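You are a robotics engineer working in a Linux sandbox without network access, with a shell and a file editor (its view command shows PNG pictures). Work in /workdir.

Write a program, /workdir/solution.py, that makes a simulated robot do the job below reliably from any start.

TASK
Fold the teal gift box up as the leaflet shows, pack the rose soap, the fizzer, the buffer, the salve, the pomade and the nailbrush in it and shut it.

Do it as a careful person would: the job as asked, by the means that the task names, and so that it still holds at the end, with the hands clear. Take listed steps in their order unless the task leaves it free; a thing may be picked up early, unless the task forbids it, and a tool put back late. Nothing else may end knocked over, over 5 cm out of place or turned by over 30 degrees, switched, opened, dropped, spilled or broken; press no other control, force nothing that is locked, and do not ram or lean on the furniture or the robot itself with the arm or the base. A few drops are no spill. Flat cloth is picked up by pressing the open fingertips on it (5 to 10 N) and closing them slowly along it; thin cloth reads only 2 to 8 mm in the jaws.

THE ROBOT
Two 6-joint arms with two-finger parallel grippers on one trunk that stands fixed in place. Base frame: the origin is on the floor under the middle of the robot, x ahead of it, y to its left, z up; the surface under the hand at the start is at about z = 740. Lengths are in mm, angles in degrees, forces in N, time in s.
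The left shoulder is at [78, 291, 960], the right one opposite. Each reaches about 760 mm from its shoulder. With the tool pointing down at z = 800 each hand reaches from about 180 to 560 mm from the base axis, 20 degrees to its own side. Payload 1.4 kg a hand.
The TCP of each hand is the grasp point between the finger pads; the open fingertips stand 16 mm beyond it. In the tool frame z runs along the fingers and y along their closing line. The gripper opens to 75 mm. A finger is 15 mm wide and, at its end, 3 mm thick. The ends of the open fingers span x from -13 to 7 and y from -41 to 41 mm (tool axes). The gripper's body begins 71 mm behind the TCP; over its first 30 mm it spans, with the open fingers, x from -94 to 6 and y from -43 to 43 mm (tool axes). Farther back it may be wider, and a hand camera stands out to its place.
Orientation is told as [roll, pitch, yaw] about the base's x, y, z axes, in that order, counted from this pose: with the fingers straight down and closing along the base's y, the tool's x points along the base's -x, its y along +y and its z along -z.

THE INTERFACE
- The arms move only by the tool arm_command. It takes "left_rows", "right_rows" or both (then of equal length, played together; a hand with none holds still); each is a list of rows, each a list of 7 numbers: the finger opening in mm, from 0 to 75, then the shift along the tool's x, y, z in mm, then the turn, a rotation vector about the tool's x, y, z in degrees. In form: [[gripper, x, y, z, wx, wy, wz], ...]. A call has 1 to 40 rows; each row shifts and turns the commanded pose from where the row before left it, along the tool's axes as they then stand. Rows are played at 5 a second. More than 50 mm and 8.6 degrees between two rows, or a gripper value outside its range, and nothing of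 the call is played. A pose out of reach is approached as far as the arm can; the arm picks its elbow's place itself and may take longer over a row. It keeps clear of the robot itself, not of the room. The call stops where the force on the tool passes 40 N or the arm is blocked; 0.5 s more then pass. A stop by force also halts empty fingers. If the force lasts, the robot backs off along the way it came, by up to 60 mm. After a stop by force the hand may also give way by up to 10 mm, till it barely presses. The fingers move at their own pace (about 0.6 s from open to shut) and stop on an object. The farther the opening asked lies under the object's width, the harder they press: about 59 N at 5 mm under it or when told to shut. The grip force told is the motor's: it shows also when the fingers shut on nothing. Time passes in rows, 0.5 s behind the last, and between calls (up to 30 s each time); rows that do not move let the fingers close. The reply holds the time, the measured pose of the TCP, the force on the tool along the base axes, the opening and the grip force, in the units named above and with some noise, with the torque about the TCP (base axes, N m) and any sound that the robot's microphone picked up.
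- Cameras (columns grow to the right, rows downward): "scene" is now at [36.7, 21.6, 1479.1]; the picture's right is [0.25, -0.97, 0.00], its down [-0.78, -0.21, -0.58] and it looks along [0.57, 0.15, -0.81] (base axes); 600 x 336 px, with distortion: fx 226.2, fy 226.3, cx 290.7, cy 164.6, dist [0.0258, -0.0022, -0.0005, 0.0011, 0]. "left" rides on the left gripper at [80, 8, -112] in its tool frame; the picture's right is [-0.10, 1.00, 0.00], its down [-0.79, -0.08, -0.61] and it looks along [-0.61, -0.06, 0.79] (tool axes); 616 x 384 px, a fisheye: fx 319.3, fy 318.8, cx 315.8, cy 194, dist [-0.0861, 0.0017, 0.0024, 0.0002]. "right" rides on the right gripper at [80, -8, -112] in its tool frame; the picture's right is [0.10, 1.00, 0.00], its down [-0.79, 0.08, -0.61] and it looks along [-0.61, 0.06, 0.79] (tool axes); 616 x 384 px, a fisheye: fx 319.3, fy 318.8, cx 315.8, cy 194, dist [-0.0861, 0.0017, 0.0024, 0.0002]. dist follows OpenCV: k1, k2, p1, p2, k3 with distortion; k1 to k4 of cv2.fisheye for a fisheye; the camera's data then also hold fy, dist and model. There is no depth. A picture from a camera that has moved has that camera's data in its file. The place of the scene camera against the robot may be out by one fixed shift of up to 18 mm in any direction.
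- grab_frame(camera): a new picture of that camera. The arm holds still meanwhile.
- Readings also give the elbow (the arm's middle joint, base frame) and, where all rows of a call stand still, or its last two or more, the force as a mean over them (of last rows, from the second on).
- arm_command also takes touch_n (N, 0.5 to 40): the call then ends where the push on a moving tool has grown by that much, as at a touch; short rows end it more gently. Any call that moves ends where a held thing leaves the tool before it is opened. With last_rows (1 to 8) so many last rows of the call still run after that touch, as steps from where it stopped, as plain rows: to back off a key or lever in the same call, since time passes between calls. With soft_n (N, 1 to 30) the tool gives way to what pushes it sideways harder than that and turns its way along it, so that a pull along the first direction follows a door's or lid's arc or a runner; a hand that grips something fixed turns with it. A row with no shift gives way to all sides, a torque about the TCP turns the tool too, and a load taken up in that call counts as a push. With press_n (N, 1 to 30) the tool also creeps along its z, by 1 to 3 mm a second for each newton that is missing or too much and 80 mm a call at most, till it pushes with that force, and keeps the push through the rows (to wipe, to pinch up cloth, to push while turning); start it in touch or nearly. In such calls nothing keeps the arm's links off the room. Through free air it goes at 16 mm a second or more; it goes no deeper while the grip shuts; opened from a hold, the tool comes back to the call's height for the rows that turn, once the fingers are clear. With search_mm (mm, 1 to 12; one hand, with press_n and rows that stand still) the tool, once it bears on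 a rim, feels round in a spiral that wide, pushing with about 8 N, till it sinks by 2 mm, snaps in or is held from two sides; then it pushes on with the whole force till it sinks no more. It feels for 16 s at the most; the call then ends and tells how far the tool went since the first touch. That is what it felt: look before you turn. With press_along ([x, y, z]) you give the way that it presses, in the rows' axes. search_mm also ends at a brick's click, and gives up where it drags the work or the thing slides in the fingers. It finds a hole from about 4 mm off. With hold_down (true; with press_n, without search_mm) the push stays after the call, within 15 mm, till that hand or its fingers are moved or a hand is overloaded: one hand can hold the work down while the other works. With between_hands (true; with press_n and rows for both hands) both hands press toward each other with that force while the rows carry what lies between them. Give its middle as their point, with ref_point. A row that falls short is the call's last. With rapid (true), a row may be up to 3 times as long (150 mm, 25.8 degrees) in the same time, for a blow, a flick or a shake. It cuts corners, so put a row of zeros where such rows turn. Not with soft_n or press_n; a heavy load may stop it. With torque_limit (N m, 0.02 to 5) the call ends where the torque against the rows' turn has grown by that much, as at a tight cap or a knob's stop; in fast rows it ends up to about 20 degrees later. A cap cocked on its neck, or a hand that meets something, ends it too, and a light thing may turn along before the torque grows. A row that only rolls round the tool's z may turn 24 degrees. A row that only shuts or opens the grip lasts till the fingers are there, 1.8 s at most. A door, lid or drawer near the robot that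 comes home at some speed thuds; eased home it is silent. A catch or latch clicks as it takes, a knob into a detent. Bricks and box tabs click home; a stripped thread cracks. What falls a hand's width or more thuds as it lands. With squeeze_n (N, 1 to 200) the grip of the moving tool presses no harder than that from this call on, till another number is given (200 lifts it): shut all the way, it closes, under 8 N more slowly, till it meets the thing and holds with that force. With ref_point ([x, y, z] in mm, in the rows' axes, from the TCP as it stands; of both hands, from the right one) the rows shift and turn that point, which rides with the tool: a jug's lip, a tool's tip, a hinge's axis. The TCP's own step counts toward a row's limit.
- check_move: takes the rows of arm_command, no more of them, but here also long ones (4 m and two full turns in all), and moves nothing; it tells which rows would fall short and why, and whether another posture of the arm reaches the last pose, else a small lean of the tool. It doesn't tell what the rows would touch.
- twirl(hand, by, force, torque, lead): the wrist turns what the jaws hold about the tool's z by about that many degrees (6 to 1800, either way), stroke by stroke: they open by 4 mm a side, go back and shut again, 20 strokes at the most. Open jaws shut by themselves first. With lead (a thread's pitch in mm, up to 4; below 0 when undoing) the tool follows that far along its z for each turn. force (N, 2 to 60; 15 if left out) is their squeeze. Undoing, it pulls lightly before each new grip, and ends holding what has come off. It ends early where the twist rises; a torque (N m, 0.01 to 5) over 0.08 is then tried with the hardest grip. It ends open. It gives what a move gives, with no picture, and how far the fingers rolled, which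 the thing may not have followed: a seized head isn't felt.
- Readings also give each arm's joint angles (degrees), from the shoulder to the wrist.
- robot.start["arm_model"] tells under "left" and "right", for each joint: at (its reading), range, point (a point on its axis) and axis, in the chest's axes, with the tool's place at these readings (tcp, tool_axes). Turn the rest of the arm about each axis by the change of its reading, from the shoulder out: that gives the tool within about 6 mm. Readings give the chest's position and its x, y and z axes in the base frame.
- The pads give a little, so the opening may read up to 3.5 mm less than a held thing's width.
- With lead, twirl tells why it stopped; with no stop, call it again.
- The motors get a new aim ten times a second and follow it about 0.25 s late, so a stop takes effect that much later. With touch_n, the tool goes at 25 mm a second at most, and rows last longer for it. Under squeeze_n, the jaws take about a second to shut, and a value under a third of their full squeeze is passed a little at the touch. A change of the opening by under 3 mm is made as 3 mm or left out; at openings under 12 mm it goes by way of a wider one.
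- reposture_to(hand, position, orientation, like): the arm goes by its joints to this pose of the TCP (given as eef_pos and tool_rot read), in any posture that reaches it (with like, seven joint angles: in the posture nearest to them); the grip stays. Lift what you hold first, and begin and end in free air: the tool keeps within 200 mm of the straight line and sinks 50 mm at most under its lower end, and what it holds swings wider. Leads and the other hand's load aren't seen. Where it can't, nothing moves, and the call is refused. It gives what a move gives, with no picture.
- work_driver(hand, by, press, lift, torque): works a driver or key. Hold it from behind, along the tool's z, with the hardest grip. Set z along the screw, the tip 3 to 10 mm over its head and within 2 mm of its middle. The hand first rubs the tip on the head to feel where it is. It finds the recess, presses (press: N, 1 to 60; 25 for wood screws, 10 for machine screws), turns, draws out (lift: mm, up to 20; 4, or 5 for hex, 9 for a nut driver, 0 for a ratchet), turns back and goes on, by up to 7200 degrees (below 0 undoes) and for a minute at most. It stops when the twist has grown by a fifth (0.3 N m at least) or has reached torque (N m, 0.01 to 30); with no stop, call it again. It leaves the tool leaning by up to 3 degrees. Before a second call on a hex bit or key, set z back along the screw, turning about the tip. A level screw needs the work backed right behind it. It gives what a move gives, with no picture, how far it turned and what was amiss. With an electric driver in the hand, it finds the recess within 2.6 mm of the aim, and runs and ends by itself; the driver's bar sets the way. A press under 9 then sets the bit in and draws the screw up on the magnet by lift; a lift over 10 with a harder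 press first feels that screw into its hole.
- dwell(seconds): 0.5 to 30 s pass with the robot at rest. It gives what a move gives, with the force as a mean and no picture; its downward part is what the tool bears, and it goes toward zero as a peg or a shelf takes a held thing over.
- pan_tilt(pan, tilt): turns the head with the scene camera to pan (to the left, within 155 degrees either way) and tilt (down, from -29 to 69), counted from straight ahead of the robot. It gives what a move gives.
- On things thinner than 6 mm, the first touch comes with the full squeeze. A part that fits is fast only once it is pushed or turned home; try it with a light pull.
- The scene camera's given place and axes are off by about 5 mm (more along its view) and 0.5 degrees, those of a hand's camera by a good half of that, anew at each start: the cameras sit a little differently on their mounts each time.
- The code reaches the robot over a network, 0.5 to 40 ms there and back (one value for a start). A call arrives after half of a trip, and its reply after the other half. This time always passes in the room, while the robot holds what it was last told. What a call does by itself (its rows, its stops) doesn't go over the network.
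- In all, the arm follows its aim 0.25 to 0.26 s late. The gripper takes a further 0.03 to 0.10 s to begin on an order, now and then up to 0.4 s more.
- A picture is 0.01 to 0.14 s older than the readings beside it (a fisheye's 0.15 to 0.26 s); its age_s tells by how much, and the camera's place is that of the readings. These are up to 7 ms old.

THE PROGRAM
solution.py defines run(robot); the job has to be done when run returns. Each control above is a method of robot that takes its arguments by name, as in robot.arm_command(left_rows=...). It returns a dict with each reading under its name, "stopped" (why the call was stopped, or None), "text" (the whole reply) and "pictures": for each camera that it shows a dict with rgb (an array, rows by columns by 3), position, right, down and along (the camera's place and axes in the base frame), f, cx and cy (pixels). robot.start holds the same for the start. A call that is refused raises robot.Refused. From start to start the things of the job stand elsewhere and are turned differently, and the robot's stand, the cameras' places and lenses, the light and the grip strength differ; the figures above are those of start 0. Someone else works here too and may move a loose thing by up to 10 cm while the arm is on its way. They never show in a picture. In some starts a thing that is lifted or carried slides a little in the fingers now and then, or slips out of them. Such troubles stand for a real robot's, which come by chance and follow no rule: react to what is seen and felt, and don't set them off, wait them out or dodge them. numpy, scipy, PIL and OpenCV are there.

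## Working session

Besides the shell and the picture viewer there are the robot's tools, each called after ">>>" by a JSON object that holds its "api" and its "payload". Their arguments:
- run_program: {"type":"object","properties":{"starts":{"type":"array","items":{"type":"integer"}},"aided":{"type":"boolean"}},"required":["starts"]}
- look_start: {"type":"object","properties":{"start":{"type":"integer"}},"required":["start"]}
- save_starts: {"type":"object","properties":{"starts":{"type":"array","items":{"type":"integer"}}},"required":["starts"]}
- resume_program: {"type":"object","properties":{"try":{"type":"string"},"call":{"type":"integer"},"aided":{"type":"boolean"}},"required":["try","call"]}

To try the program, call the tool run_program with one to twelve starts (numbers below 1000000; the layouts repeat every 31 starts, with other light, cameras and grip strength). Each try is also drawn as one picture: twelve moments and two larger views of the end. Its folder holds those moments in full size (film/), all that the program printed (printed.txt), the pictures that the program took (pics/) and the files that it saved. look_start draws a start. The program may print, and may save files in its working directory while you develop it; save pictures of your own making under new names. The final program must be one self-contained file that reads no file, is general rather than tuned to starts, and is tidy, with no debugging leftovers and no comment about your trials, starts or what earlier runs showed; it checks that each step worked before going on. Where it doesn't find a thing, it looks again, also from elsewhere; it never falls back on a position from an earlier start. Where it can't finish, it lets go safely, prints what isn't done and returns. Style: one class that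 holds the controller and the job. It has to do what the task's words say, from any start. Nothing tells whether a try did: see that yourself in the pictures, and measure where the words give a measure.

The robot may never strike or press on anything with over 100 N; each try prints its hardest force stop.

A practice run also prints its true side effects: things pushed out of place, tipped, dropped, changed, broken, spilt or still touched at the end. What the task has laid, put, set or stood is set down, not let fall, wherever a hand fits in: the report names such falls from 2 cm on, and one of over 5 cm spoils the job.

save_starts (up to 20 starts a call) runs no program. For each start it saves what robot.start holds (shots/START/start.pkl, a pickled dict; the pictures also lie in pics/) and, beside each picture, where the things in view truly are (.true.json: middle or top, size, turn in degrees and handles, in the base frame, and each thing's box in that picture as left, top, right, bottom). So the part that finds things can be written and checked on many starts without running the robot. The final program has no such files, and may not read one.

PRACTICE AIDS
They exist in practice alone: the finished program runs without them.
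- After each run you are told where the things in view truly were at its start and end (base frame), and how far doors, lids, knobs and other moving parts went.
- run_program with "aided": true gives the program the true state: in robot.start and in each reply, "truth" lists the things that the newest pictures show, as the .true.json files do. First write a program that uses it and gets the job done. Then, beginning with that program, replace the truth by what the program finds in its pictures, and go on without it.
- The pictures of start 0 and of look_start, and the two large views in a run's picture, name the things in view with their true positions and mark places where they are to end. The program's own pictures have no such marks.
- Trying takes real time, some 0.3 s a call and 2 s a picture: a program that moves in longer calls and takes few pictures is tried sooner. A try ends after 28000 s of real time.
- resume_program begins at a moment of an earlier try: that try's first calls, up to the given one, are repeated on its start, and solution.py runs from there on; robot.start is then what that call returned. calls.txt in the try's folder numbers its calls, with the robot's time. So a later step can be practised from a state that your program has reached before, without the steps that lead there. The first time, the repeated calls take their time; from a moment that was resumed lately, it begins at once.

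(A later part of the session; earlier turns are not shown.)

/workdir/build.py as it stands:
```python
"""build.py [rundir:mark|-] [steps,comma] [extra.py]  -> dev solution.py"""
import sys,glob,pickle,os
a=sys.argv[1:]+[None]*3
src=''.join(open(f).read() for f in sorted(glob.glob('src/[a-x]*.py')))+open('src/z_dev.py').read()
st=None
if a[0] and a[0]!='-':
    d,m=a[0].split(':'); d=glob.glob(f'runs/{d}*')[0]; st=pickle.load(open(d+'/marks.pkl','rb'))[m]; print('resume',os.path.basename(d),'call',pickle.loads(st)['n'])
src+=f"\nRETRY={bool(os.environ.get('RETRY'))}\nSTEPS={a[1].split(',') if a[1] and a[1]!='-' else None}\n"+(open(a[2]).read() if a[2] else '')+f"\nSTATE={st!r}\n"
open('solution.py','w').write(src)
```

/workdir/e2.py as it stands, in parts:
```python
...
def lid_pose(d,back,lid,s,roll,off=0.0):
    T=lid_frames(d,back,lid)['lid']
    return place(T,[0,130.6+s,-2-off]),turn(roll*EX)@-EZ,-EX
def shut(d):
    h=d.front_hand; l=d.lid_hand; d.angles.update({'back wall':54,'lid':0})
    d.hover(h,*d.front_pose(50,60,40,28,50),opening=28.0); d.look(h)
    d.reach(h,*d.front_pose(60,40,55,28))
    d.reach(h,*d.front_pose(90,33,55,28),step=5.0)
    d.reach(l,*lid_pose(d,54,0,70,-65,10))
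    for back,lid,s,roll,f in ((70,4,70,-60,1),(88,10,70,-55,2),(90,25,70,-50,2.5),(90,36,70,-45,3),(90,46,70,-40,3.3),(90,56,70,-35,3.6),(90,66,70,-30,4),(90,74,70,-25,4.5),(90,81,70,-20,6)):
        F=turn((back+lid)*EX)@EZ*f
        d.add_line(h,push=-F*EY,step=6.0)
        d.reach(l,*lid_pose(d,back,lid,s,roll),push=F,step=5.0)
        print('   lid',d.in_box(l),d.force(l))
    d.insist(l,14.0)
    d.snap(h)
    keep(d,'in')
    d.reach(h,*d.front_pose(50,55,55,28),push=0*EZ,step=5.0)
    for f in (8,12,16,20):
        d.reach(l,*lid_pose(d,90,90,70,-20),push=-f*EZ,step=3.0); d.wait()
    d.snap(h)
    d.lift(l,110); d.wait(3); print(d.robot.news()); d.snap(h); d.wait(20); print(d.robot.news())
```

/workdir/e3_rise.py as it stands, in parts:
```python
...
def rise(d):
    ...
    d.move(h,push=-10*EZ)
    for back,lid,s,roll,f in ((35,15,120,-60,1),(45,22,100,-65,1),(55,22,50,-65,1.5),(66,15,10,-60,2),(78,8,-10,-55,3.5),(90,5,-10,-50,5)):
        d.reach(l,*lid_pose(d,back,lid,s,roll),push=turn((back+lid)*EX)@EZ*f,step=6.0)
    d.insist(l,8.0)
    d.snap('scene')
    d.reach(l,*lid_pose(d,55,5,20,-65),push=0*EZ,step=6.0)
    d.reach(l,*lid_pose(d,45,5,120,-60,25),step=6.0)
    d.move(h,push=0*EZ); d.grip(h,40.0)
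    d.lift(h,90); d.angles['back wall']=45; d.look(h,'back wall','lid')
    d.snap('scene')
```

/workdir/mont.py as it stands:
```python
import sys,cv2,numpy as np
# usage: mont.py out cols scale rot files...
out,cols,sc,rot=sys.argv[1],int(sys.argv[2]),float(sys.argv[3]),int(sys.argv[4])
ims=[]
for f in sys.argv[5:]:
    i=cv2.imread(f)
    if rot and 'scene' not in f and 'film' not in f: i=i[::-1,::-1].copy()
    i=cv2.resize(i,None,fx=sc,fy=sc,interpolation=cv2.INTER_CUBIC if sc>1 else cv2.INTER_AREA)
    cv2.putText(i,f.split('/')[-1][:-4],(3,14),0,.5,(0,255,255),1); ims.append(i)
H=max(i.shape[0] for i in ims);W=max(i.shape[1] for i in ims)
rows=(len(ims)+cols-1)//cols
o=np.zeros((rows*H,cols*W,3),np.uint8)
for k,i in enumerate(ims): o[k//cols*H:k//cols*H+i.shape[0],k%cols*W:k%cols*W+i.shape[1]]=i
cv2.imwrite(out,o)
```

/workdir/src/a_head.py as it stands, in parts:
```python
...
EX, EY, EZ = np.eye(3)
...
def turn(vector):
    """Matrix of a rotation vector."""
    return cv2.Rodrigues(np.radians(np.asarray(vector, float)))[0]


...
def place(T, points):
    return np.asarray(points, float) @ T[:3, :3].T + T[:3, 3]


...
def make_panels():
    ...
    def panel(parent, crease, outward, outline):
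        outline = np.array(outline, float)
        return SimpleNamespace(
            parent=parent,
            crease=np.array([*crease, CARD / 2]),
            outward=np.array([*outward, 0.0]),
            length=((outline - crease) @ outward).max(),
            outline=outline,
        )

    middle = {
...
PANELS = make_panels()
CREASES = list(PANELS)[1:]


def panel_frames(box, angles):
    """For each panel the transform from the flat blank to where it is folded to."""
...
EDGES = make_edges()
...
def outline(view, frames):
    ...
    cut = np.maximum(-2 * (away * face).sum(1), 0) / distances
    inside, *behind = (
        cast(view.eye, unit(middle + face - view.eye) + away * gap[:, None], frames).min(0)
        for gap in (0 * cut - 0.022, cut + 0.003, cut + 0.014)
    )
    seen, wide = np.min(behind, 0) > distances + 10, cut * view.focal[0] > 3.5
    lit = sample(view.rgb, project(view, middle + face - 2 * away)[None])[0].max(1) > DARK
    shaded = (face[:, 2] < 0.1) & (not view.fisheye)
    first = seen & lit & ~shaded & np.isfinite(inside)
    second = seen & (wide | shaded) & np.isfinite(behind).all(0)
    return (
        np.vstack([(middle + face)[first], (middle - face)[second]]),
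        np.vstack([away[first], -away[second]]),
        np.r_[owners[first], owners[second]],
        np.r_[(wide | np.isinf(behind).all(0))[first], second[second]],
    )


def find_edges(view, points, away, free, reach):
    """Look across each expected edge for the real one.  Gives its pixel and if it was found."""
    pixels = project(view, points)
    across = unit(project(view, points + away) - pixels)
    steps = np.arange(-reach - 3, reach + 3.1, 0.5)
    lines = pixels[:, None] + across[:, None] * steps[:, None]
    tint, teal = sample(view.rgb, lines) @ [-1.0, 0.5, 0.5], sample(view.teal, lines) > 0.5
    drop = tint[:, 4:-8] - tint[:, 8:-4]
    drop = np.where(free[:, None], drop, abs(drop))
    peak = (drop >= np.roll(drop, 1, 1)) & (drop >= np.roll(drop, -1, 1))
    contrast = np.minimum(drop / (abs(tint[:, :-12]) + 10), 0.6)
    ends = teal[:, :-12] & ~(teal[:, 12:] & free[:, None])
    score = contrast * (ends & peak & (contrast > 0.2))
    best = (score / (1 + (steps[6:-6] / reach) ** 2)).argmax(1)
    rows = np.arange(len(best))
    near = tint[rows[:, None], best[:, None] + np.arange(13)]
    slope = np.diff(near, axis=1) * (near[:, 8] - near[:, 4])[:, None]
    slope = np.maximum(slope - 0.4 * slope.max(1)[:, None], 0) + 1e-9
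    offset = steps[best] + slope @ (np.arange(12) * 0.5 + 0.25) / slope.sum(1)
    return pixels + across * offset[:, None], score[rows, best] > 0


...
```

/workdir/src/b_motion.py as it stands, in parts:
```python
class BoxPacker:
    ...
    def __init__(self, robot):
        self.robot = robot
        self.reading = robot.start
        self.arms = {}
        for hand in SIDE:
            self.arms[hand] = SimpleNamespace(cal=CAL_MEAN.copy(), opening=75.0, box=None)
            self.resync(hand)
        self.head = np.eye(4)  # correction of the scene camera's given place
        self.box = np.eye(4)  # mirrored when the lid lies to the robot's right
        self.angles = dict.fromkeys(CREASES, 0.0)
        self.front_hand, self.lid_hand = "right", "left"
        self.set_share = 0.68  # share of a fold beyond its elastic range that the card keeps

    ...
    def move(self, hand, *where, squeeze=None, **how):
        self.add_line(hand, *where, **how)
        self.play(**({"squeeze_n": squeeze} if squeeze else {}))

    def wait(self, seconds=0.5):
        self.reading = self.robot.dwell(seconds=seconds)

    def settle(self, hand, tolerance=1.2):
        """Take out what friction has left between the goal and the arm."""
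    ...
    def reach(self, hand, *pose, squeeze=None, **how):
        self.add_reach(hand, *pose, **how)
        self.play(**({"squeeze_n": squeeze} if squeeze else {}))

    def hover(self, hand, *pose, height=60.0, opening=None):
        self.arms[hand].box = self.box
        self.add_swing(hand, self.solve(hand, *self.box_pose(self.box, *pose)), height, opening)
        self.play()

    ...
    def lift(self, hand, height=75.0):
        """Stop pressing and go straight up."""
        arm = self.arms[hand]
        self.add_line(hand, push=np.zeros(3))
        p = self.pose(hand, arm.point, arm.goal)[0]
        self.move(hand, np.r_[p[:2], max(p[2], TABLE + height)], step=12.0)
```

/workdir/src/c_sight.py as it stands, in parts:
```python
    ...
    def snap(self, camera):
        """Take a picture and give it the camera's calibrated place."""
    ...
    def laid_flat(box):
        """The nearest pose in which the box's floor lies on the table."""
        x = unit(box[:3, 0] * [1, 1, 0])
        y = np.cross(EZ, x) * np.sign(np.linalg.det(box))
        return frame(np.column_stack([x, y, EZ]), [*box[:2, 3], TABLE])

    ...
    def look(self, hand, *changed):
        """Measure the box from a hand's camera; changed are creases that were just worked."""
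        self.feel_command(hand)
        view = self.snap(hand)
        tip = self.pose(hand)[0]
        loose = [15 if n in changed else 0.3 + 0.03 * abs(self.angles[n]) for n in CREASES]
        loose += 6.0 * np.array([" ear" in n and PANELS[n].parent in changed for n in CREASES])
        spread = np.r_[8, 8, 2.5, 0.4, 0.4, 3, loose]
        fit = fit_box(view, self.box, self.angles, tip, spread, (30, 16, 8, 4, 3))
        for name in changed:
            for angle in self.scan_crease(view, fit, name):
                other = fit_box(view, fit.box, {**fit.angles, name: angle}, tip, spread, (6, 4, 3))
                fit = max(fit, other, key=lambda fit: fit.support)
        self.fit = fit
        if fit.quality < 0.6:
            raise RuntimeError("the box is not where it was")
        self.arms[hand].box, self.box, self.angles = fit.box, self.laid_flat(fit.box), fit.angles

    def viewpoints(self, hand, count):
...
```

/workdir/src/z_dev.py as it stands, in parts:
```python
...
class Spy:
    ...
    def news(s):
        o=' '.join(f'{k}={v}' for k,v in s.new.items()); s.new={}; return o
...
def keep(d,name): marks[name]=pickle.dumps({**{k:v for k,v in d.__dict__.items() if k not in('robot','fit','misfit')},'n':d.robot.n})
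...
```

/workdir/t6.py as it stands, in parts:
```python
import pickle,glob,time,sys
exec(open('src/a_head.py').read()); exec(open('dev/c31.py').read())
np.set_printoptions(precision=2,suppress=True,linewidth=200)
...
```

View /workdir/v/a.png

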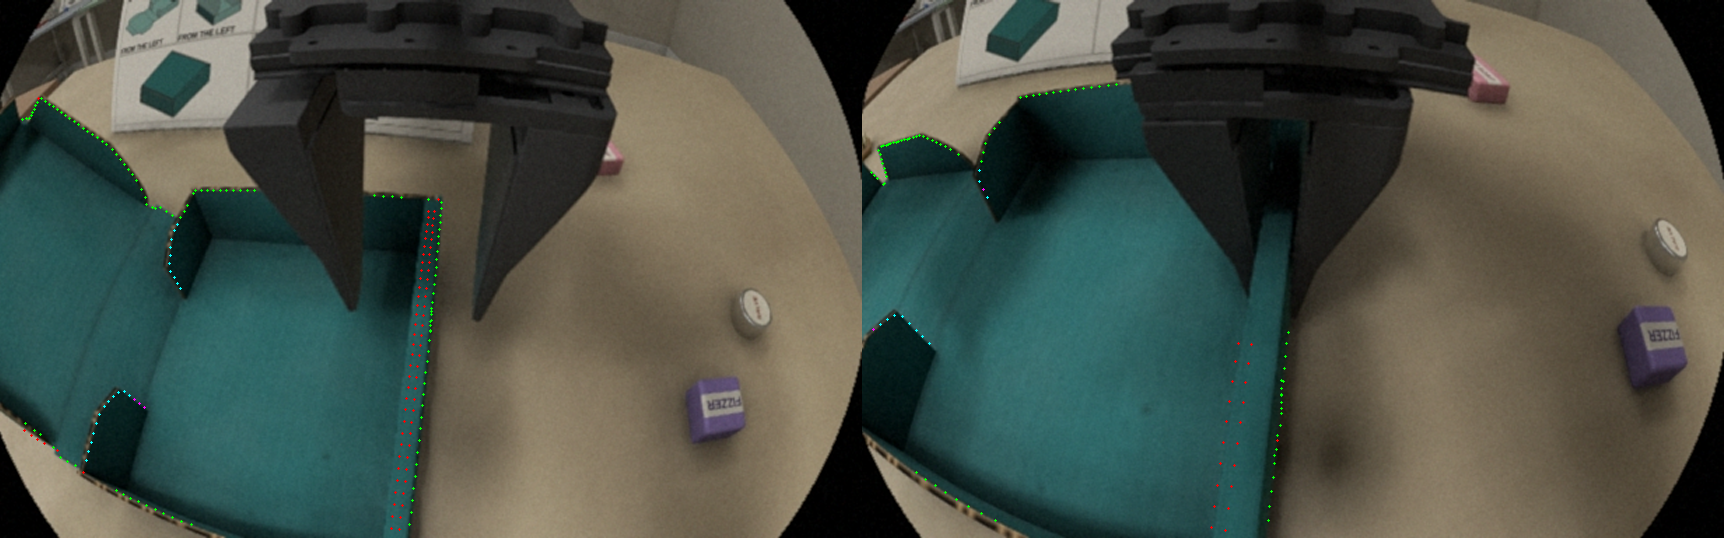

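```bash
cd /workdir && python3 - <<'E'
s=open('src/a_head.py').read()
s=s.replace('''    return SimpleNamespace(
        points=np.array(points),
        normals=np.array(normals),
        owners=np.array(owners),
        planes=np.array(planes, float),
        carried=carried,
    )
''','''    points, normals, planes = np.array(points), np.array(normals), np.array(planes, float)
    beyond = planes[..., :3] @ (points + 0.5 * normals).T + planes[..., 3:]
    return SimpleNamespace(
        points=points,
        normals=normals,
        owners=np.array(owners),
        creased=(beyond < 0).all(1).any(0),
        planes=planes,
        carried=carried,
    )
''')
a=s.index("    first = seen & lit"); b=s.index("def find_edges")
s=s[:a]+'''    creased, alone = EDGES.creased[shown], np.isinf(behind).all(0)
    first = seen & lit & ~shaded & np.isfinite(inside) & (alone | ~creased)
    second = seen & (wide | shaded) & np.isfinite(behind).all(0) & ~creased
    face[creased & (cut > 0)] *= -1
    return (
        np.vstack([(middle + face)[first], (middle - face)[second]]),
        np.vstack([away[first], -away[second]]),
        np.r_[owners[first], owners[second]],
        np.r_[(wide | alone)[first], second[second]],
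    )


'''+s[b:]
s=s.replace('''CREASES = list(PANELS)[1:]
''','''CREASES = list(PANELS)[1:]
TRAY = ["front wall", "rim", "inner wall", "near wall", "far wall"]
TRAY += ["near front ear", "far front ear"]  # the panels that the tabs lock square
''')
open('src/a_head.py','w').write(s)
s=open('src/c_sight.py').read()
s=s.replace('''        loose = [15 if n in changed else 0.3 + 0.03 * abs(self.angles[n]) for n in CREASES]
''','''        loose = [0.3 + 0.03 * abs(self.angles[n]) * (n not in self.locked) for n in CREASES]
        loose += 15.0 * np.isin(CREASES, changed)
''')
s=s.replace('''        self.arms[hand].box, self.box, self.angles = fit.box, self.laid_flat(fit.box), fit.angles
''','''        self.arms[hand].box, self.box = fit.box, self.laid_flat(fit.box)
        self.angles = {**fit.angles, **self.locked}
''')
open('src/c_sight.py','w').write(s)
s=open('src/b_motion.py').read()
s=s.replace('''        self.front_hand, self''','''        self.locked = {}  # angles that the tabs have fixed
        self.front_hand, self''',1)
open('src/b_motion.py','w').write(s)
s=open('e2.py').read()
s=s.replace("d.angles.update({'back wall':54,'lid':0})","d.locked=dict.fromkeys(TRAY,89.5); d.angles.update({'back wall':54,'lid':0,'near wing':94,'far wing':93,**d.locked})")
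s=s.replace("d.look(h)\n","d.look(h,'back wall','lid')\n")
s=s.replace("((70,4,70,-60,1),(88,10,70,-55,2),(90,25,70,-50,2.5),(90,36,70,-45,3),(90,46,70,-40,3.3)","((70,4,90,-68,1),(88,10,80,-62,2),(90,25,75,-55,2.5),(90,36,70,-48,3),(90,46,70,-40,3.3)").replace("lid_pose(d,54,0,70,-65,10)","lid_pose(d,54,0,105,-68,10)")
open('e2.py','w').write(s)
E
python3 build.py 061:end shut e2.py && N=30 python3 mock.py
```

```text
resume 061_start31 call 931
call 5 {'left box': (-10, 43, 'lid')} ['shut:1235']
call 6 {'left box': (-14, 49, 'flap')} ['shut:1235']
call 7 {'left box': (-26, 60, 'flap')} ['shut:1235']
call 8 {'left box': (-14, 60, 'flap')} ['shut:1235']
call 9 {'left box': (-2, 50, 'far wing')} ['shut:1235']
calls 19 time 1845 warnings 5
```

>>> {"api": "resume_program", "payload": {"try": "061_start31", "call": 931, "aided": true}}

```text
start 31: the program ran to its end; ended at 1893 s after 37 calls; force stops 0; side effects: gift front is still touched; gift back is still touched; gift lid is still touched; picture: runs/063_start31/film.png
truly, at the start (base frame, mm): teal gift box middle [359.0, 27.0, 741.0], turned -3.0 degrees; rose soap middle [613.0, -288.0, 750.0], turned -164.0 degrees; teal gift box inside top [359.0, 28.0, 743.0], turned -3.0 degrees; fizzer middle [375.0, -283.0, 750.0], turned 110.0 degrees; buffer middle [538.0, 491.0, 750.0], turned -153.0 degrees; salve middle [450.0, -396.0, 749.0], turned -7.0 degrees; pomade middle [365.0, 473.0, 749.0], turned -169.0 degrees; nailbrush middle [549.0, 362.0, 750.0], turned -120.0 degrees; teal gift box lid flap middle [375.0, 330.0, 741.0], turned to 0.0 degrees (shut 90.0, open 0.0); teal gift box left lid wing middle [260.0, 243.0, 741.0], turned to 0.0 degrees (shut 90.0, open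 0.0); teal gift box lid middle [370.0, 234.0, 741.0], turned to 0.0 degrees (shut 90.0, open 0.0); teal gift box inner wall middle [351.0, -135.0, 741.0], turned to -0.0 degrees (shut 90.0, open 0.0); teal gift box wall top middle [352.0, -107.0, 741.0], turned to -0.0 degrees (shut 90.0, open 0.0); teal gift box left back ear middle [244.0, 139.0, 741.0], turned to 0.0 degrees (shut 90.0, open 0.0); teal gift box right lid wing middle [481.0, 231.0, 741.0], turned to 0.0 degrees (shut 90.0, open 0.0); teal gift box front wall middle [354.0, -79.0, 741.0], turned to -0.0 degrees (shut 90.0, open 0.0)
truly, at the end (base frame, mm): teal gift box middle [401.0, -120.0, 796.0], turned -6.0 degrees; rose soap middle [613.0, -288.0, 750.0], turned -164.0 degrees; teal gift box inside top [401.0, -119.0, 798.0], turned -6.0 degrees; fizzer middle [378.0, -337.0, 750.0], turned 90.0 degrees; buffer middle [538.0, 491.0, 750.0], turned -153.0 degrees; salve middle [450.0, -396.0, 749.0], turned -7.0 degrees; pomade middle [365.0, 473.0, 749.0], turned -169.0 degrees; nailbrush middle [549.0, 362.0, 750.0], turned -120.0 degrees; teal gift box wall top middle [392.0, -212.0, 789.0], turned to 85.1 degrees (shut 90.0, open 0.0); teal gift box back wall middle [405.0, -56.0, 869.0], turned to 57.2 degrees (shut 90.0, open 0.0); teal gift box inner wall middle [394.0, -195.0, 772.0], turned to 94.0 degrees (shut 90.0, open 0.0); teal gift box front wall middle [394.0, -200.0, 767.0], turned to 89.6 degrees (shut 90.0, open 0.0); teal gift box left back ear middle [334.0, -66.0, 859.0], turned to 92.8 degrees (shut 90.0, open 0.0); teal gift box left front ear middle [327.0, -191.0, 767.0], turned to 89.6 degrees (shut 90.0, open 0.0); teal gift box right back ear middle [472.0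, -80.0, 863.0], turned to 92.7 degrees (shut 90.0, open 0.0); teal gift box lid middle [400.0, -67.0, 969.0], turned to 3.9 degrees (shut 90.0, open 0.0)
truly, parts that move: teal gift box lid flap turns from 90 (shut) to 0 (open) degrees: 0 at the start, 0 to 91.7 on the way, 91.6 at the end; teal gift box left lid wing turns from 90 (shut) to 0 (open) degrees: 0 at the start, 0 to 94 on the way, 94 at the end; teal gift box lid turns from 90 (shut) to 0 (open) degrees: 0 at the start, 0 to 15.6 on the way, 3.9 at the end; teal gift box inner wall turns from 90 (shut) to 0 (open) degrees: -0 at the start, -0 to 94 on the way, 94 at the end; teal gift box wall top turns from 90 (shut) to 0 (open) degrees: -0 at the start, -0 to 85.8 on the way, 85.1 at the end; teal gift box left back ear turns from 90 (shut) to 0 (open) degrees: 0 at the start, 0 to 114.6 on the way, 92.8 at the end; teal gift box right lid wing turns from 90 (shut) to 0 (open) degrees: 0 at the start, 0 to 93.1 on the way, 93 at the end; teal gift box front wall turns from 90 (shut) to 0 (open) degrees: -0 at the start, -0 to 90.5 on the way, 89.6 at the end
-1 -1 -1 F 0 1 -0 g28/28 f0 
 . 937 shut l at -1 185 116 e -1 2 -2 F 1 -2 -0 g1/0 f0 
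 . 938 shut r at 0 -82 36 e 0 1 1 F -0 2 -0 g28/28 f0 box=393,-73,y0,t2 lid=2 back wall=69
   lid [ -2.2 126.1 133.2] [ 0.6 -2.4 -0.7]
 . 939 shut r at -1 -81 37 e -1 3 2 F -0 2 -0 g28/28 f0 box=393,-67,y-1,t31 back wall=71 far back ear=92 near back ear=92
   lid [ -0.9  72.5 134. ] [ 0.2 -1.8 -0.9]
 . 940 shut r at -2 -82 34 e -2 1 -0 F 0 2 1 g28/28 f1 box=392,-70,y-1,t30 back wall=91
   lid [ -1.5  54.5 123.8] [-0.3 -4.5 -3.8]
 . 941 shut r at -1 -85 33 e -1 -2 -1 F 0 4 1 g28/28 f2 box=393,-73,y-1,t33 far back ear=96 near back ear=96
   lid [ -0.1  46.7 128.9] [-0.2 -8.3 -9.3]
 . 942 shut r at -1 -88 31 e -1 -5 -3 F 0 4 0 g28/28 f2 box=393,-78,y-1,t37 far back ear=112 near back ear=112
   lid [  0.2  35.4 135.6] [  0.4 -10.3 -13.9]
 . 943 shut r at 2 -97 28 e 2 -14 -7 F -0 8 -1 g28/28 f2 box=396,-89,y-1,t11
   lid [ 1.2 58.  81.4] [ -1.  -10.1  -7. ]
 . 944 shut r at 3 -98 28 e 3 -15 -6 F -0 8 -1 g28/28 f2 box=393,-91,y2,t2
   lid [-9.7 64.8 53.8] [-0.6 -8.5 -3.2]
 . 945 shut r at 3 -98 28 e 3 -15 -6 F -0 7 -1 g28/28 f1 box=394,-92,y1,t0 lid=10
   lid [-8.9 65.5 48.7] [-0.7 -8.5 -4.5]
 . 946 shut r at 3 -98 28 e 3 -15 -6 F -0 7 -1 g28/28 f2 lid=16
   lid [-9.1 64.8 49.3] [-0.8 -8.1 -7.9]
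 . 947 insist l at -9 61 49 e -9 48 -16 F 0 -17 -10 g0/0 f0 box=395,-97,y1,t0
 . 948 insist l at -7 56 49 e -7 43 -16 F 0 -18 -7 g0/0 f0 box=397,-103,y0,t0 lid=13 near back ear=114 far back ear=114
 . 949 insist l at -7 56 49 e -6 43 -16 F 0 -19 -5 g0/0 f0 
 . 950 insist l at -6 55 50 e -5 42 -15 F 0 -20 -4 g0/0 f0 
 . 953 shut r at 17 -152 29 e 17 -34 -13 F -1 9 -0 g29/28 f3 box=403,-147,y5,t4 lid=4
 . 954 shut l at -6 32 25 e -6 21 -29 F -1 -1 -2 g0/0 f0 box=397,-129,y-1,t0 near back ear=103 far back ear=103 lid=12 near wall=89
 . 956 shut l at -8 41 11 e -8 29 -43 F -1 -0 -3 g1/0 f0 box=396,-125,y-2,t0 near back ear=101 far back ear=101
 . 958 shut l at -10 46 3 e -10 34 -51 F -1 -0 -5 g0/0 f0 near back ear=100 far back ear=100
 . 960 shut l at -10 46 3 e -10 34 -51 F -1 0 -9 g0/0 f0 
 . 964 shut l at -5 28 103 e -5 16 -6 F 0 -1 2 g0/0 f0 box=401,-120,y-6,t36 back wall=57 near back ear=93 far back ear=93 lid=4


== end 968
last {'box': array([ 401., -120.,   -6.,   36.]), 'flap': 92, 'rim': 86, 'front wall': 89, 'inner wall': 93, 'near wing': 94, 'far wing': 93, 'near front ear': 90, 'back wall': 57, 'far wall': 89, 'lid': 4, 'far back ear': 93, 'near back ear': 93, 'near wall': 89}
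```

```bash
cd /workdir && cat > e2.py <<'E'
def lid_frames(d,back,lid): return panel_frames(np.eye(4),{**d.angles,'back wall':back,'lid':lid})
def lid_pose(d,back,lid,s,roll,off=0.0):
    T=lid_frames(d,back,lid)['lid']
    return place(T,[0,130.6+s,-2-off]),turn(roll*EX)@-EZ,-EX
def rim_pose(y,z):
    R=turn(42*EX); return np.array([0,y,z]),R@-EZ,-EX,R@EY*-7
def shut(d):
    h=d.front_hand; l=d.lid_hand; d.locked=dict.fromkeys(TRAY,89.5); d.angles.update({'back wall':54,'lid':0,'near wing':94,'far wing':93,**d.locked})
    d.hover(h,*rim_pose(-85,85),opening=8.0); d.look(h,'back wall','lid')
    d.reach(h,*rim_pose(-79,58),step=8.0); d.settle(h)
    d.reach(h,*rim_pose(-79,52),push=-5*EZ,step=1.5)
    d.move(h,push=5*EY-22*EZ,step=4.0)
    d.reach(l,*lid_pose(d,54,0,135,-68,10))
    for back,lid,s,roll,f in ((72,5,132,-64,1),(90,15,126,-58,1),(91,36,120,-46,1),(91,46,118,-40,1),(91,56,116,-35,1.5),(91,68,114,-30,1.5),(91,78,112,-25,3)):
        F=turn((back+lid)*EX)@EZ*f
        d.reach(l,*lid_pose(d,back,lid,s,roll),push=F,step=5.0)
    d.snap(h)
    keep(d,'in')
    d.move(h,push=0*EZ)
    d.reach(h,*rim_pose(-115,85),step=6.0)
    for f in (3,6,12,20):
        d.reach(l,*lid_pose(d,89,91,112,-20),push=-f*EZ,step=3.0); d.wait()
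    d.snap(h)
    d.lift(l,110); d.wait(3); print(d.robot.news()); d.snap(h); d.wait(20); print(d.robot.news())
E
python3 build.py 061:end shut e2.py && N=30 python3 mock.py
```

```text
resume 061_start31 call 931
call 7 {'left box': (-6, 26, 'flap')} ['shut:1237']
call 8 {'left box': (-6, 36, 'flap')} ['shut:1237']
calls 20 time 1853 warnings 2
```

>>> {"api": "resume_program", "payload": {"try": "061_start31", "call": 931, "aided": true}}

```text
start 31: the program ran to its end; ended at 1896 s after 33 calls; force stops 0; side effects: gift lid is still touched; picture: runs/064_start31/film.png
truly, at the start (base frame, mm): teal gift box middle [359.0, 27.0, 741.0], turned -3.0 degrees; rose soap middle [613.0, -288.0, 750.0], turned -164.0 degrees; teal gift box inside top [359.0, 28.0, 743.0], turned -3.0 degrees; fizzer middle [375.0, -283.0, 750.0], turned 110.0 degrees; buffer middle [538.0, 491.0, 750.0], turned -153.0 degrees; salve middle [450.0, -396.0, 749.0], turned -7.0 degrees; pomade middle [365.0, 473.0, 749.0], turned -169.0 degrees; nailbrush middle [549.0, 362.0, 750.0], turned -120.0 degrees; teal gift box lid flap middle [375.0, 330.0, 741.0], turned to 0.0 degrees (shut 90.0, open 0.0); teal gift box left lid wing middle [260.0, 243.0, 741.0], turned to 0.0 degrees (shut 90.0, open 0.0); teal gift box lid middle [370.0, 234.0, 741.0], turned to 0.0 degrees (shut 90.0, open 0.0); teal gift box inner wall middle [351.0, -135.0, 741.0], turned to -0.0 degrees (shut 90.0, open 0.0); teal gift box wall top middle [352.0, -107.0, 741.0], turned to -0.0 degrees (shut 90.0, open 0.0); teal gift box left back ear middle [244.0, 139.0, 741.0], turned to 0.0 degrees (shut 90.0, open 0.0); teal gift box right lid wing middle [481.0, 231.0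, 741.0], turned to 0.0 degrees (shut 90.0, open 0.0); teal gift box front wall middle [354.0, -79.0, 741.0], turned to -0.0 degrees (shut 90.0, open 0.0)
truly, at the end (base frame, mm): teal gift box middle [390.0, -75.0, 742.0], turned 0.0 degrees; rose soap middle [613.0, -288.0, 750.0], turned -164.0 degrees; teal gift box inside top [390.0, -73.0, 743.0], turned 0.0 degrees; fizzer middle [378.0, -337.0, 750.0], turned 90.0 degrees; buffer middle [538.0, 491.0, 750.0], turned -153.0 degrees; salve middle [450.0, -396.0, 749.0], turned -7.0 degrees; pomade middle [365.0, 473.0, 749.0], turned -169.0 degrees; nailbrush middle [549.0, 362.0, 750.0], turned -120.0 degrees; teal gift box lid flap middle [390.0, -145.0, 865.0], turned to -8.9 degrees (shut 90.0, open 0.0); teal gift box lid middle [390.0, -59.0, 822.0], turned to 70.9 degrees (shut 90.0, open 0.0); teal gift box wall top middle [390.0, -153.0, 791.0], turned to 85.8 degrees (shut 90.0, open 0.0); teal gift box front wall middle [390.0, -157.0, 766.0], turned to 89.4 degrees (shut 90.0, open 0.0); teal gift box inner wall middle [390.0, -150.0, 767.0], turned to 93.3 degrees (shut 90.0, open 0.0); teal gift box left lid wing middle [300.0, -69.0, 806.0], turned to 93.5 degrees (shut 90.0, open 0.0); teal gift box right lid wing middle [482.0, -70.0, 806.0], turned to 92.4 degrees (shut 90.0, open 0.0); teal gift box left side middle [294.0, -75.0, 766.0], turned to 89.8 degrees (shut 90.0, open 0.0)
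truly, parts that move: teal gift box lid flap turns from 90 (shut) to 0 (open) degrees: 0 at the start, -69.1 to 91.7 on the way, -8.9 at the end; teal gift box left lid wing turns from 90 (shut) to 0 (open) degrees: 0 at the start, 0 to 94 on the way, 93.5 at the end; teal gift box lid turns from 90 (shut) to 0 (open) degrees: 0 at the start, 0 to 95.3 on the way, 70.9 at the end; teal gift box inner wall turns from 90 (shut) to 0 (open) degrees: -0 at the start, -0 to 93.3 on the way, 93.3 at the end; teal gift box wall top turns from 90 (shut) to 0 (open) degrees: -0 at the start, -0 to 85.8 on the way, 85.8 at the end; teal gift box left back ear turns from 90 (shut) to 0 (open) degrees: 0 at the start, 0 to 0 on the way, 0 at the end; teal gift box right lid wing turns from 90 (shut) to 0 (open) degrees: 0 at the start, 0 to 93.1 on the way, 92.4 at the end; teal gift box front wall turns from 90 (shut) to 0 (open) degrees: -0 at the start, -0 to 90.6 on the way, 89.4 at the end
== shut from call 931 t=1824
 . 932 shut r at -0 -80 91 e -0 -1 1 F 0 -0 1 g10/8 f0 box=392,-77,y0,t0 flap=92 rim=86 front wall=89 inner wall=93 near front ear=90 near wing=94 far wing=93
 look 934 r q0.81 back wall~38(0) lid~5(0) near wall=89
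 . 935 shut r at -0 -80 59 e -0 -1 1 F -0 2 -2 g9/8 f0 far wall=89
 . 936 shut r at -1 -79 56 e -1 0 4 F 0 2 -8 g9/8 f0 
 . 937 shut r at -3 -78 57 e -3 1 5 F 0 7 -25 g8/8 f0 
 . 938 shut l at 1 202 141 e 1 1 -1 F 1 -2 0 g1/0 f0 
 . 939 shut l at -3 129 177 e -3 -1 1 F 1 -2 -0 g0/0 f0 lid=4
 . 940 shut l at -2 53 173 e -2 1 -0 F 0 -2 -1 g0/0 f0 lid=13
 . 941 shut l at -2 12 149 e -2 0 0 F -0 -1 -2 g1/0 f0 lid=35
 . 942 shut l at -1 -4 136 e -1 -1 2 F -1 -1 -2 g1/0 f1 lid=45
 . 943 shut l at -2 -17 119 e -2 -3 3 F -1 -0 -2 g0/0 f0 lid=55
 . 944 shut l at -2 -26 100 e -2 -2 5 F -0 -0 -3 g0/0 f0 lid=66
 . 945 shut l at -2 -27 98 e -2 1 23 F 0 -4 -9 g0/0 f0 
 . 948 shut r at -1 -80 55 e -0 -1 4 F -0 3 -4 g8/8 f0 flap=90
 . 949 shut r at 1 -119 80 e 1 -4 -5 F 0 -1 4 g9/8 f0 flap=26 lid=73
 . 950 shut l at -3 -29 57 e -3 1 3 F -0 0 -4 g0/0 f0 box=391,-73,y0,t0 lid=88 flap=16
 . 952 shut l at -3 -29 56 e -3 1 2 F -0 -0 -7 g0/0 f0 flap=11
 . 954 shut l at -3 -29 55 e -3 0 2 F -0 0 -13 g0/0 f0 flap=4
 . 956 shut l at -4 -28 47 e -4 2 -7 F -0 1 -19 g0/0 f0 lid=95 flap=-69
 . 960 shut l at -4 -27 106 e -3 3 -4 F -0 2 4 g1/0 f0 box=390,-75,y0,t0 flap=-9 lid=71


== end 964
last {'box': array([390., -75.,   0.,   0.]), 'flap': -9, 'rim': 86, 'front wall': 89, 'inner wall': 93, 'near front ear': 90, 'near wing': 94, 'far wing': 93, 'near wall': 89, 'far wall': 89, 'lid': 71}
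```

```bash
cd /workdir && ls runs/064_start31/pics; python3 mont.py v/a.png 2 1.2 1 $(ls runs/064_start31/pics/*_right.png | sort -V | tail -4 | head -2)
```

```text
1010_scene.json
1010_scene.png
1013_right.json
1013_right.png
1026_right.json
1026_right.png
1038_right.json
1038_right.png
1042_right.json
1042_right.png
```

View /workdir/v/a.png

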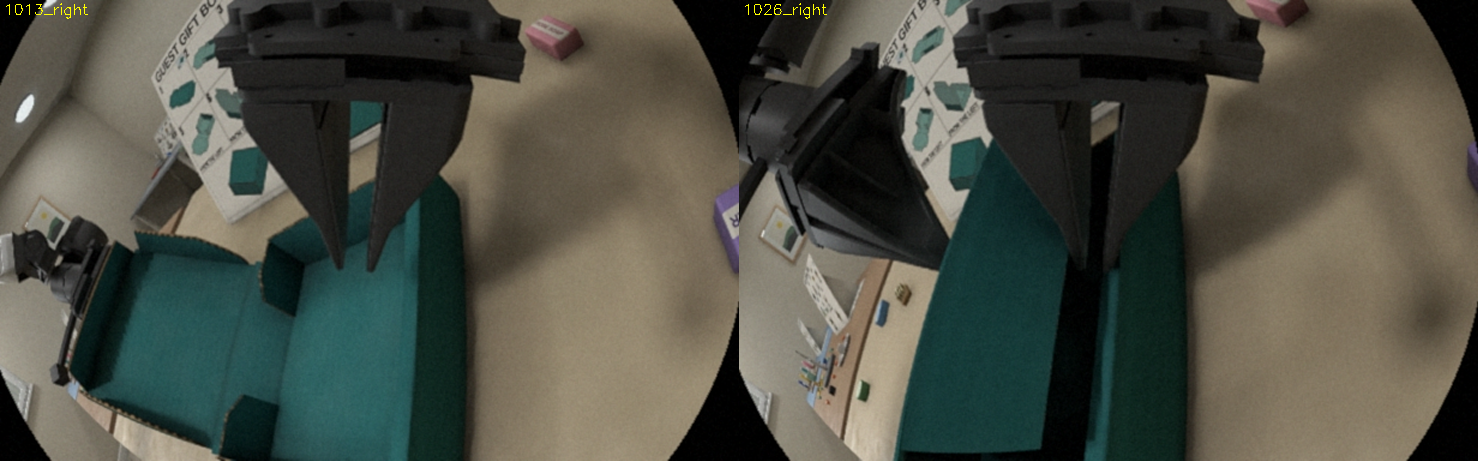

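```bash
cd /workdir && python3 - <<'E'
s=open('e2.py').read()
s=s.replace("turn(42*EX)","turn(22*EX)").replace("d.look(h,'back wall','lid')","d.look(h)").replace("d.lift(l,110)","d.lift(l,170)")
s=s.replace("(91,56,116,-35,1.5),(91,68,114,-30,1.5),(91,78,112,-25,3)","(91,56,112,-38,1.5),(91,68,105,-36,2),(91,79,100,-35,4)").replace("lid_pose(d,89,91,112,-20)","lid_pose(d,89,91,100,-30)").replace("rim_pose(-79,58)","rim_pose(-79,62)").replace("(3,6,12,20)","(3,6,10)")
open('e2.py','w').write(s)
E
python3 build.py 061:end shut e2.py && N=30 python3 mock.py
```

```text
resume 061_start31 call 931
call 6 {'left box': (-6, 26, 'flap')} ['shut:1237']
call 7 {'left box': (-6, 36, 'flap')} ['shut:1237']
calls 18 time 1851 warnings 2
```

>>> {"api": "resume_program", "payload": {"try": "061_start31", "call": 931, "aided": true}}

```text
start 31: the program ran to its end; ended at 1892 s after 31 calls; force stops 0; side effects: gift flap is still touched; picture: runs/065_start31/film.png
truly, at the start (base frame, mm): teal gift box middle [359.0, 27.0, 741.0], turned -3.0 degrees; rose soap middle [613.0, -288.0, 750.0], turned -164.0 degrees; teal gift box inside top [359.0, 28.0, 743.0], turned -3.0 degrees; fizzer middle [375.0, -283.0, 750.0], turned 110.0 degrees; buffer middle [538.0, 491.0, 750.0], turned -153.0 degrees; salve middle [450.0, -396.0, 749.0], turned -7.0 degrees; pomade middle [365.0, 473.0, 749.0], turned -169.0 degrees; nailbrush middle [549.0, 362.0, 750.0], turned -120.0 degrees; teal gift box lid flap middle [375.0, 330.0, 741.0], turned to 0.0 degrees (shut 90.0, open 0.0); teal gift box left lid wing middle [260.0, 243.0, 741.0], turned to 0.0 degrees (shut 90.0, open 0.0); teal gift box lid middle [370.0, 234.0, 741.0], turned to 0.0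 degrees (shut 90.0, open 0.0); teal gift box inner wall middle [351.0, -135.0, 741.0], turned to -0.0 degrees (shut 90.0, open 0.0); teal gift box wall top middle [352.0, -107.0, 741.0], turned to -0.0 degrees (shut 90.0, open 0.0); teal gift box left back ear middle [244.0, 139.0, 741.0], turned to 0.0 degrees (shut 90.0, open 0.0); teal gift box right lid wing middle [481.0, 231.0, 741.0], turned to 0.0 degrees (shut 90.0, open 0.0); teal gift box front wall middle [354.0, -79.0, 741.0], turned to -0.0 degrees (shut 90.0, open 0.0)
truly, at the end (base frame, mm): teal gift box middle [390.0, -82.0, 742.0], turned -1.0 degrees; rose soap middle [613.0, -288.0, 750.0], turned -164.0 degrees; teal gift box inside top [390.0, -80.0, 743.0], turned -1.0 degrees; fizzer middle [378.0, -337.0, 750.0], turned 90.0 degrees; buffer middle [538.0, 491.0, 750.0], turned -153.0 degrees; salve middle [450.0, -396.0, 749.0], turned -7.0 degrees; pomade middle [365.0, 473.0, 749.0], turned -169.0 degrees; nailbrush middle [549.0, 362.0, 750.0], turned -120.0 degrees; teal gift box lid flap middle [390.0, -103.0, 889.0], turned to 91.8 degrees (shut 90.0, open 0.0); teal gift box wall top middle [389.0, -160.0, 791.0], turned to 85.8 degrees (shut 90.0, open 0.0); teal gift box front wall middle [389.0, -163.0, 766.0], turned to 89.4 degrees (shut 90.0, open 0.0); teal gift box inner wall middle [389.0, -156.0, 767.0], turned to 93.4 degrees (shut 90.0, open 0.0); teal gift box lid middle [390.0, -37.0, 846.0], turned to 57.7 degrees (shut 90.0, open 0.0); teal gift box right lid wing middle [481.0, -55.0, 836.0], turned to 92.7 degrees (shut 90.0, open 0.0); teal gift box left lid wing middle [299.0, -52.0, 836.0], turned to 93.7 degrees (shut 90.0, open 0.0); teal gift box right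 side middle [486.0, -83.0, 766.0], turned to 89.6 degrees (shut 90.0, open 0.0)
truly, parts that move: teal gift box lid flap turns from 90 (shut) to 0 (open) degrees: 0 at the start, 0 to 108.1 on the way, 91.8 at the end; teal gift box left lid wing turns from 90 (shut) to 0 (open) degrees: 0 at the start, 0 to 94 on the way, 93.7 at the end; teal gift box lid turns from 90 (shut) to 0 (open) degrees: 0 at the start, 0 to 91.9 on the way, 57.7 at the end; teal gift box inner wall turns from 90 (shut) to 0 (open) degrees: -0 at the start, -0 to 93.4 on the way, 93.4 at the end; teal gift box wall top turns from 90 (shut) to 0 (open) degrees: -0 at the start, -0 to 85.8 on the way, 85.8 at the end; teal gift box left back ear turns from 90 (shut) to 0 (open) degrees: 0 at the start, 0 to 0 on the way, 0 at the end; teal gift box right lid wing turns from 90 (shut) to 0 (open) degrees: 0 at the start, 0 to 93.1 on the way, 92.7 at the end; teal gift box front wall turns from 90 (shut) to 0 (open) degrees: -0 at the start, -0 to 90.6 on the way, 89.4 at the end
== shut from call 931 t=1824
 . 932 shut r at -0 -80 89 e -0 -1 1 F 0 0 1 g13/8 f0 box=392,-77,y0,t0 flap=92 rim=86 inner wall=93 front wall=89 near front ear=90 near wing=94 far wing=93
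 look 934 r q0.67 
 . 935 shut r at -1 -80 62 e -1 -1 0 F -1 1 -4 g9/8 f0 
 . 936 shut r at -0 -82 53 e -0 -3 1 F -0 2 -9 g9/8 f0 
 . 937 shut r at -2 -81 54 e -2 -2 2 F -0 6 -26 g9/8 f0 
 . 938 shut l at 0 201 141 e 0 1 -1 F 1 -2 0 g1/0 f0 
 . 939 shut l at -3 129 177 e -3 -1 1 F 1 -2 -1 g0/0 f0 lid=4
 . 940 shut l at -0 52 174 e 0 -0 1 F 0 -2 -1 g0/0 f0 lid=13
 . 941 shut l at -2 11 149 e -2 -0 1 F -1 -1 -2 g1/0 f0 lid=35
 . 942 shut l at -1 -5 136 e -1 -2 2 F -0 -1 -2 g1/0 f0 lid=45
 . 943 shut l at -2 -15 118 e -2 -4 4 F 0 -0 -2 g0/0 f0 lid=55
 . 944 shut l at -2 -19 101 e -2 -3 10 F 0 -2 -4 g0/0 f0 flap=96 lid=63
 . 945 shut l at -0 -19 72 e 0 -2 1 F -0 -1 -5 g0/0 f0 flap=108 lid=79
 . 948 shut r at 0 -81 53 e 0 -2 1 F -1 1 -3 g9/8 f0 
 . 949 shut r at 1 -115 86 e 1 -0 1 F 1 -1 3 g9/8 f0 lid=82 flap=95 back wall=90
 . 950 shut l at -4 -15 50 e -3 3 -4 F -0 0 -3 g0/0 f0 box=389,-73,y0,t0 lid=92 flap=92
 . 952 shut l at -3 -14 49 e -3 3 -5 F -0 -0 -6 g0/0 f0 
 . 954 shut l at -4 -15 49 e -3 3 -4 F -0 0 -10 g0/0 f0 
 . 958 shut l at -1 -14 166 e -1 3 -4 F -0 2 2 g0/0 f0 box=390,-82,y-1,t0 lid=58 far wall=90


== end 962
last {'box': array([390., -82.,  -1.,   0.]), 'flap': 92, 'rim': 86, 'inner wall': 93, 'front wall': 89, 'near front ear': 90, 'near wing': 94, 'far wing': 93, 'lid': 58, 'back wall': 90, 'far wall': 90}
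```

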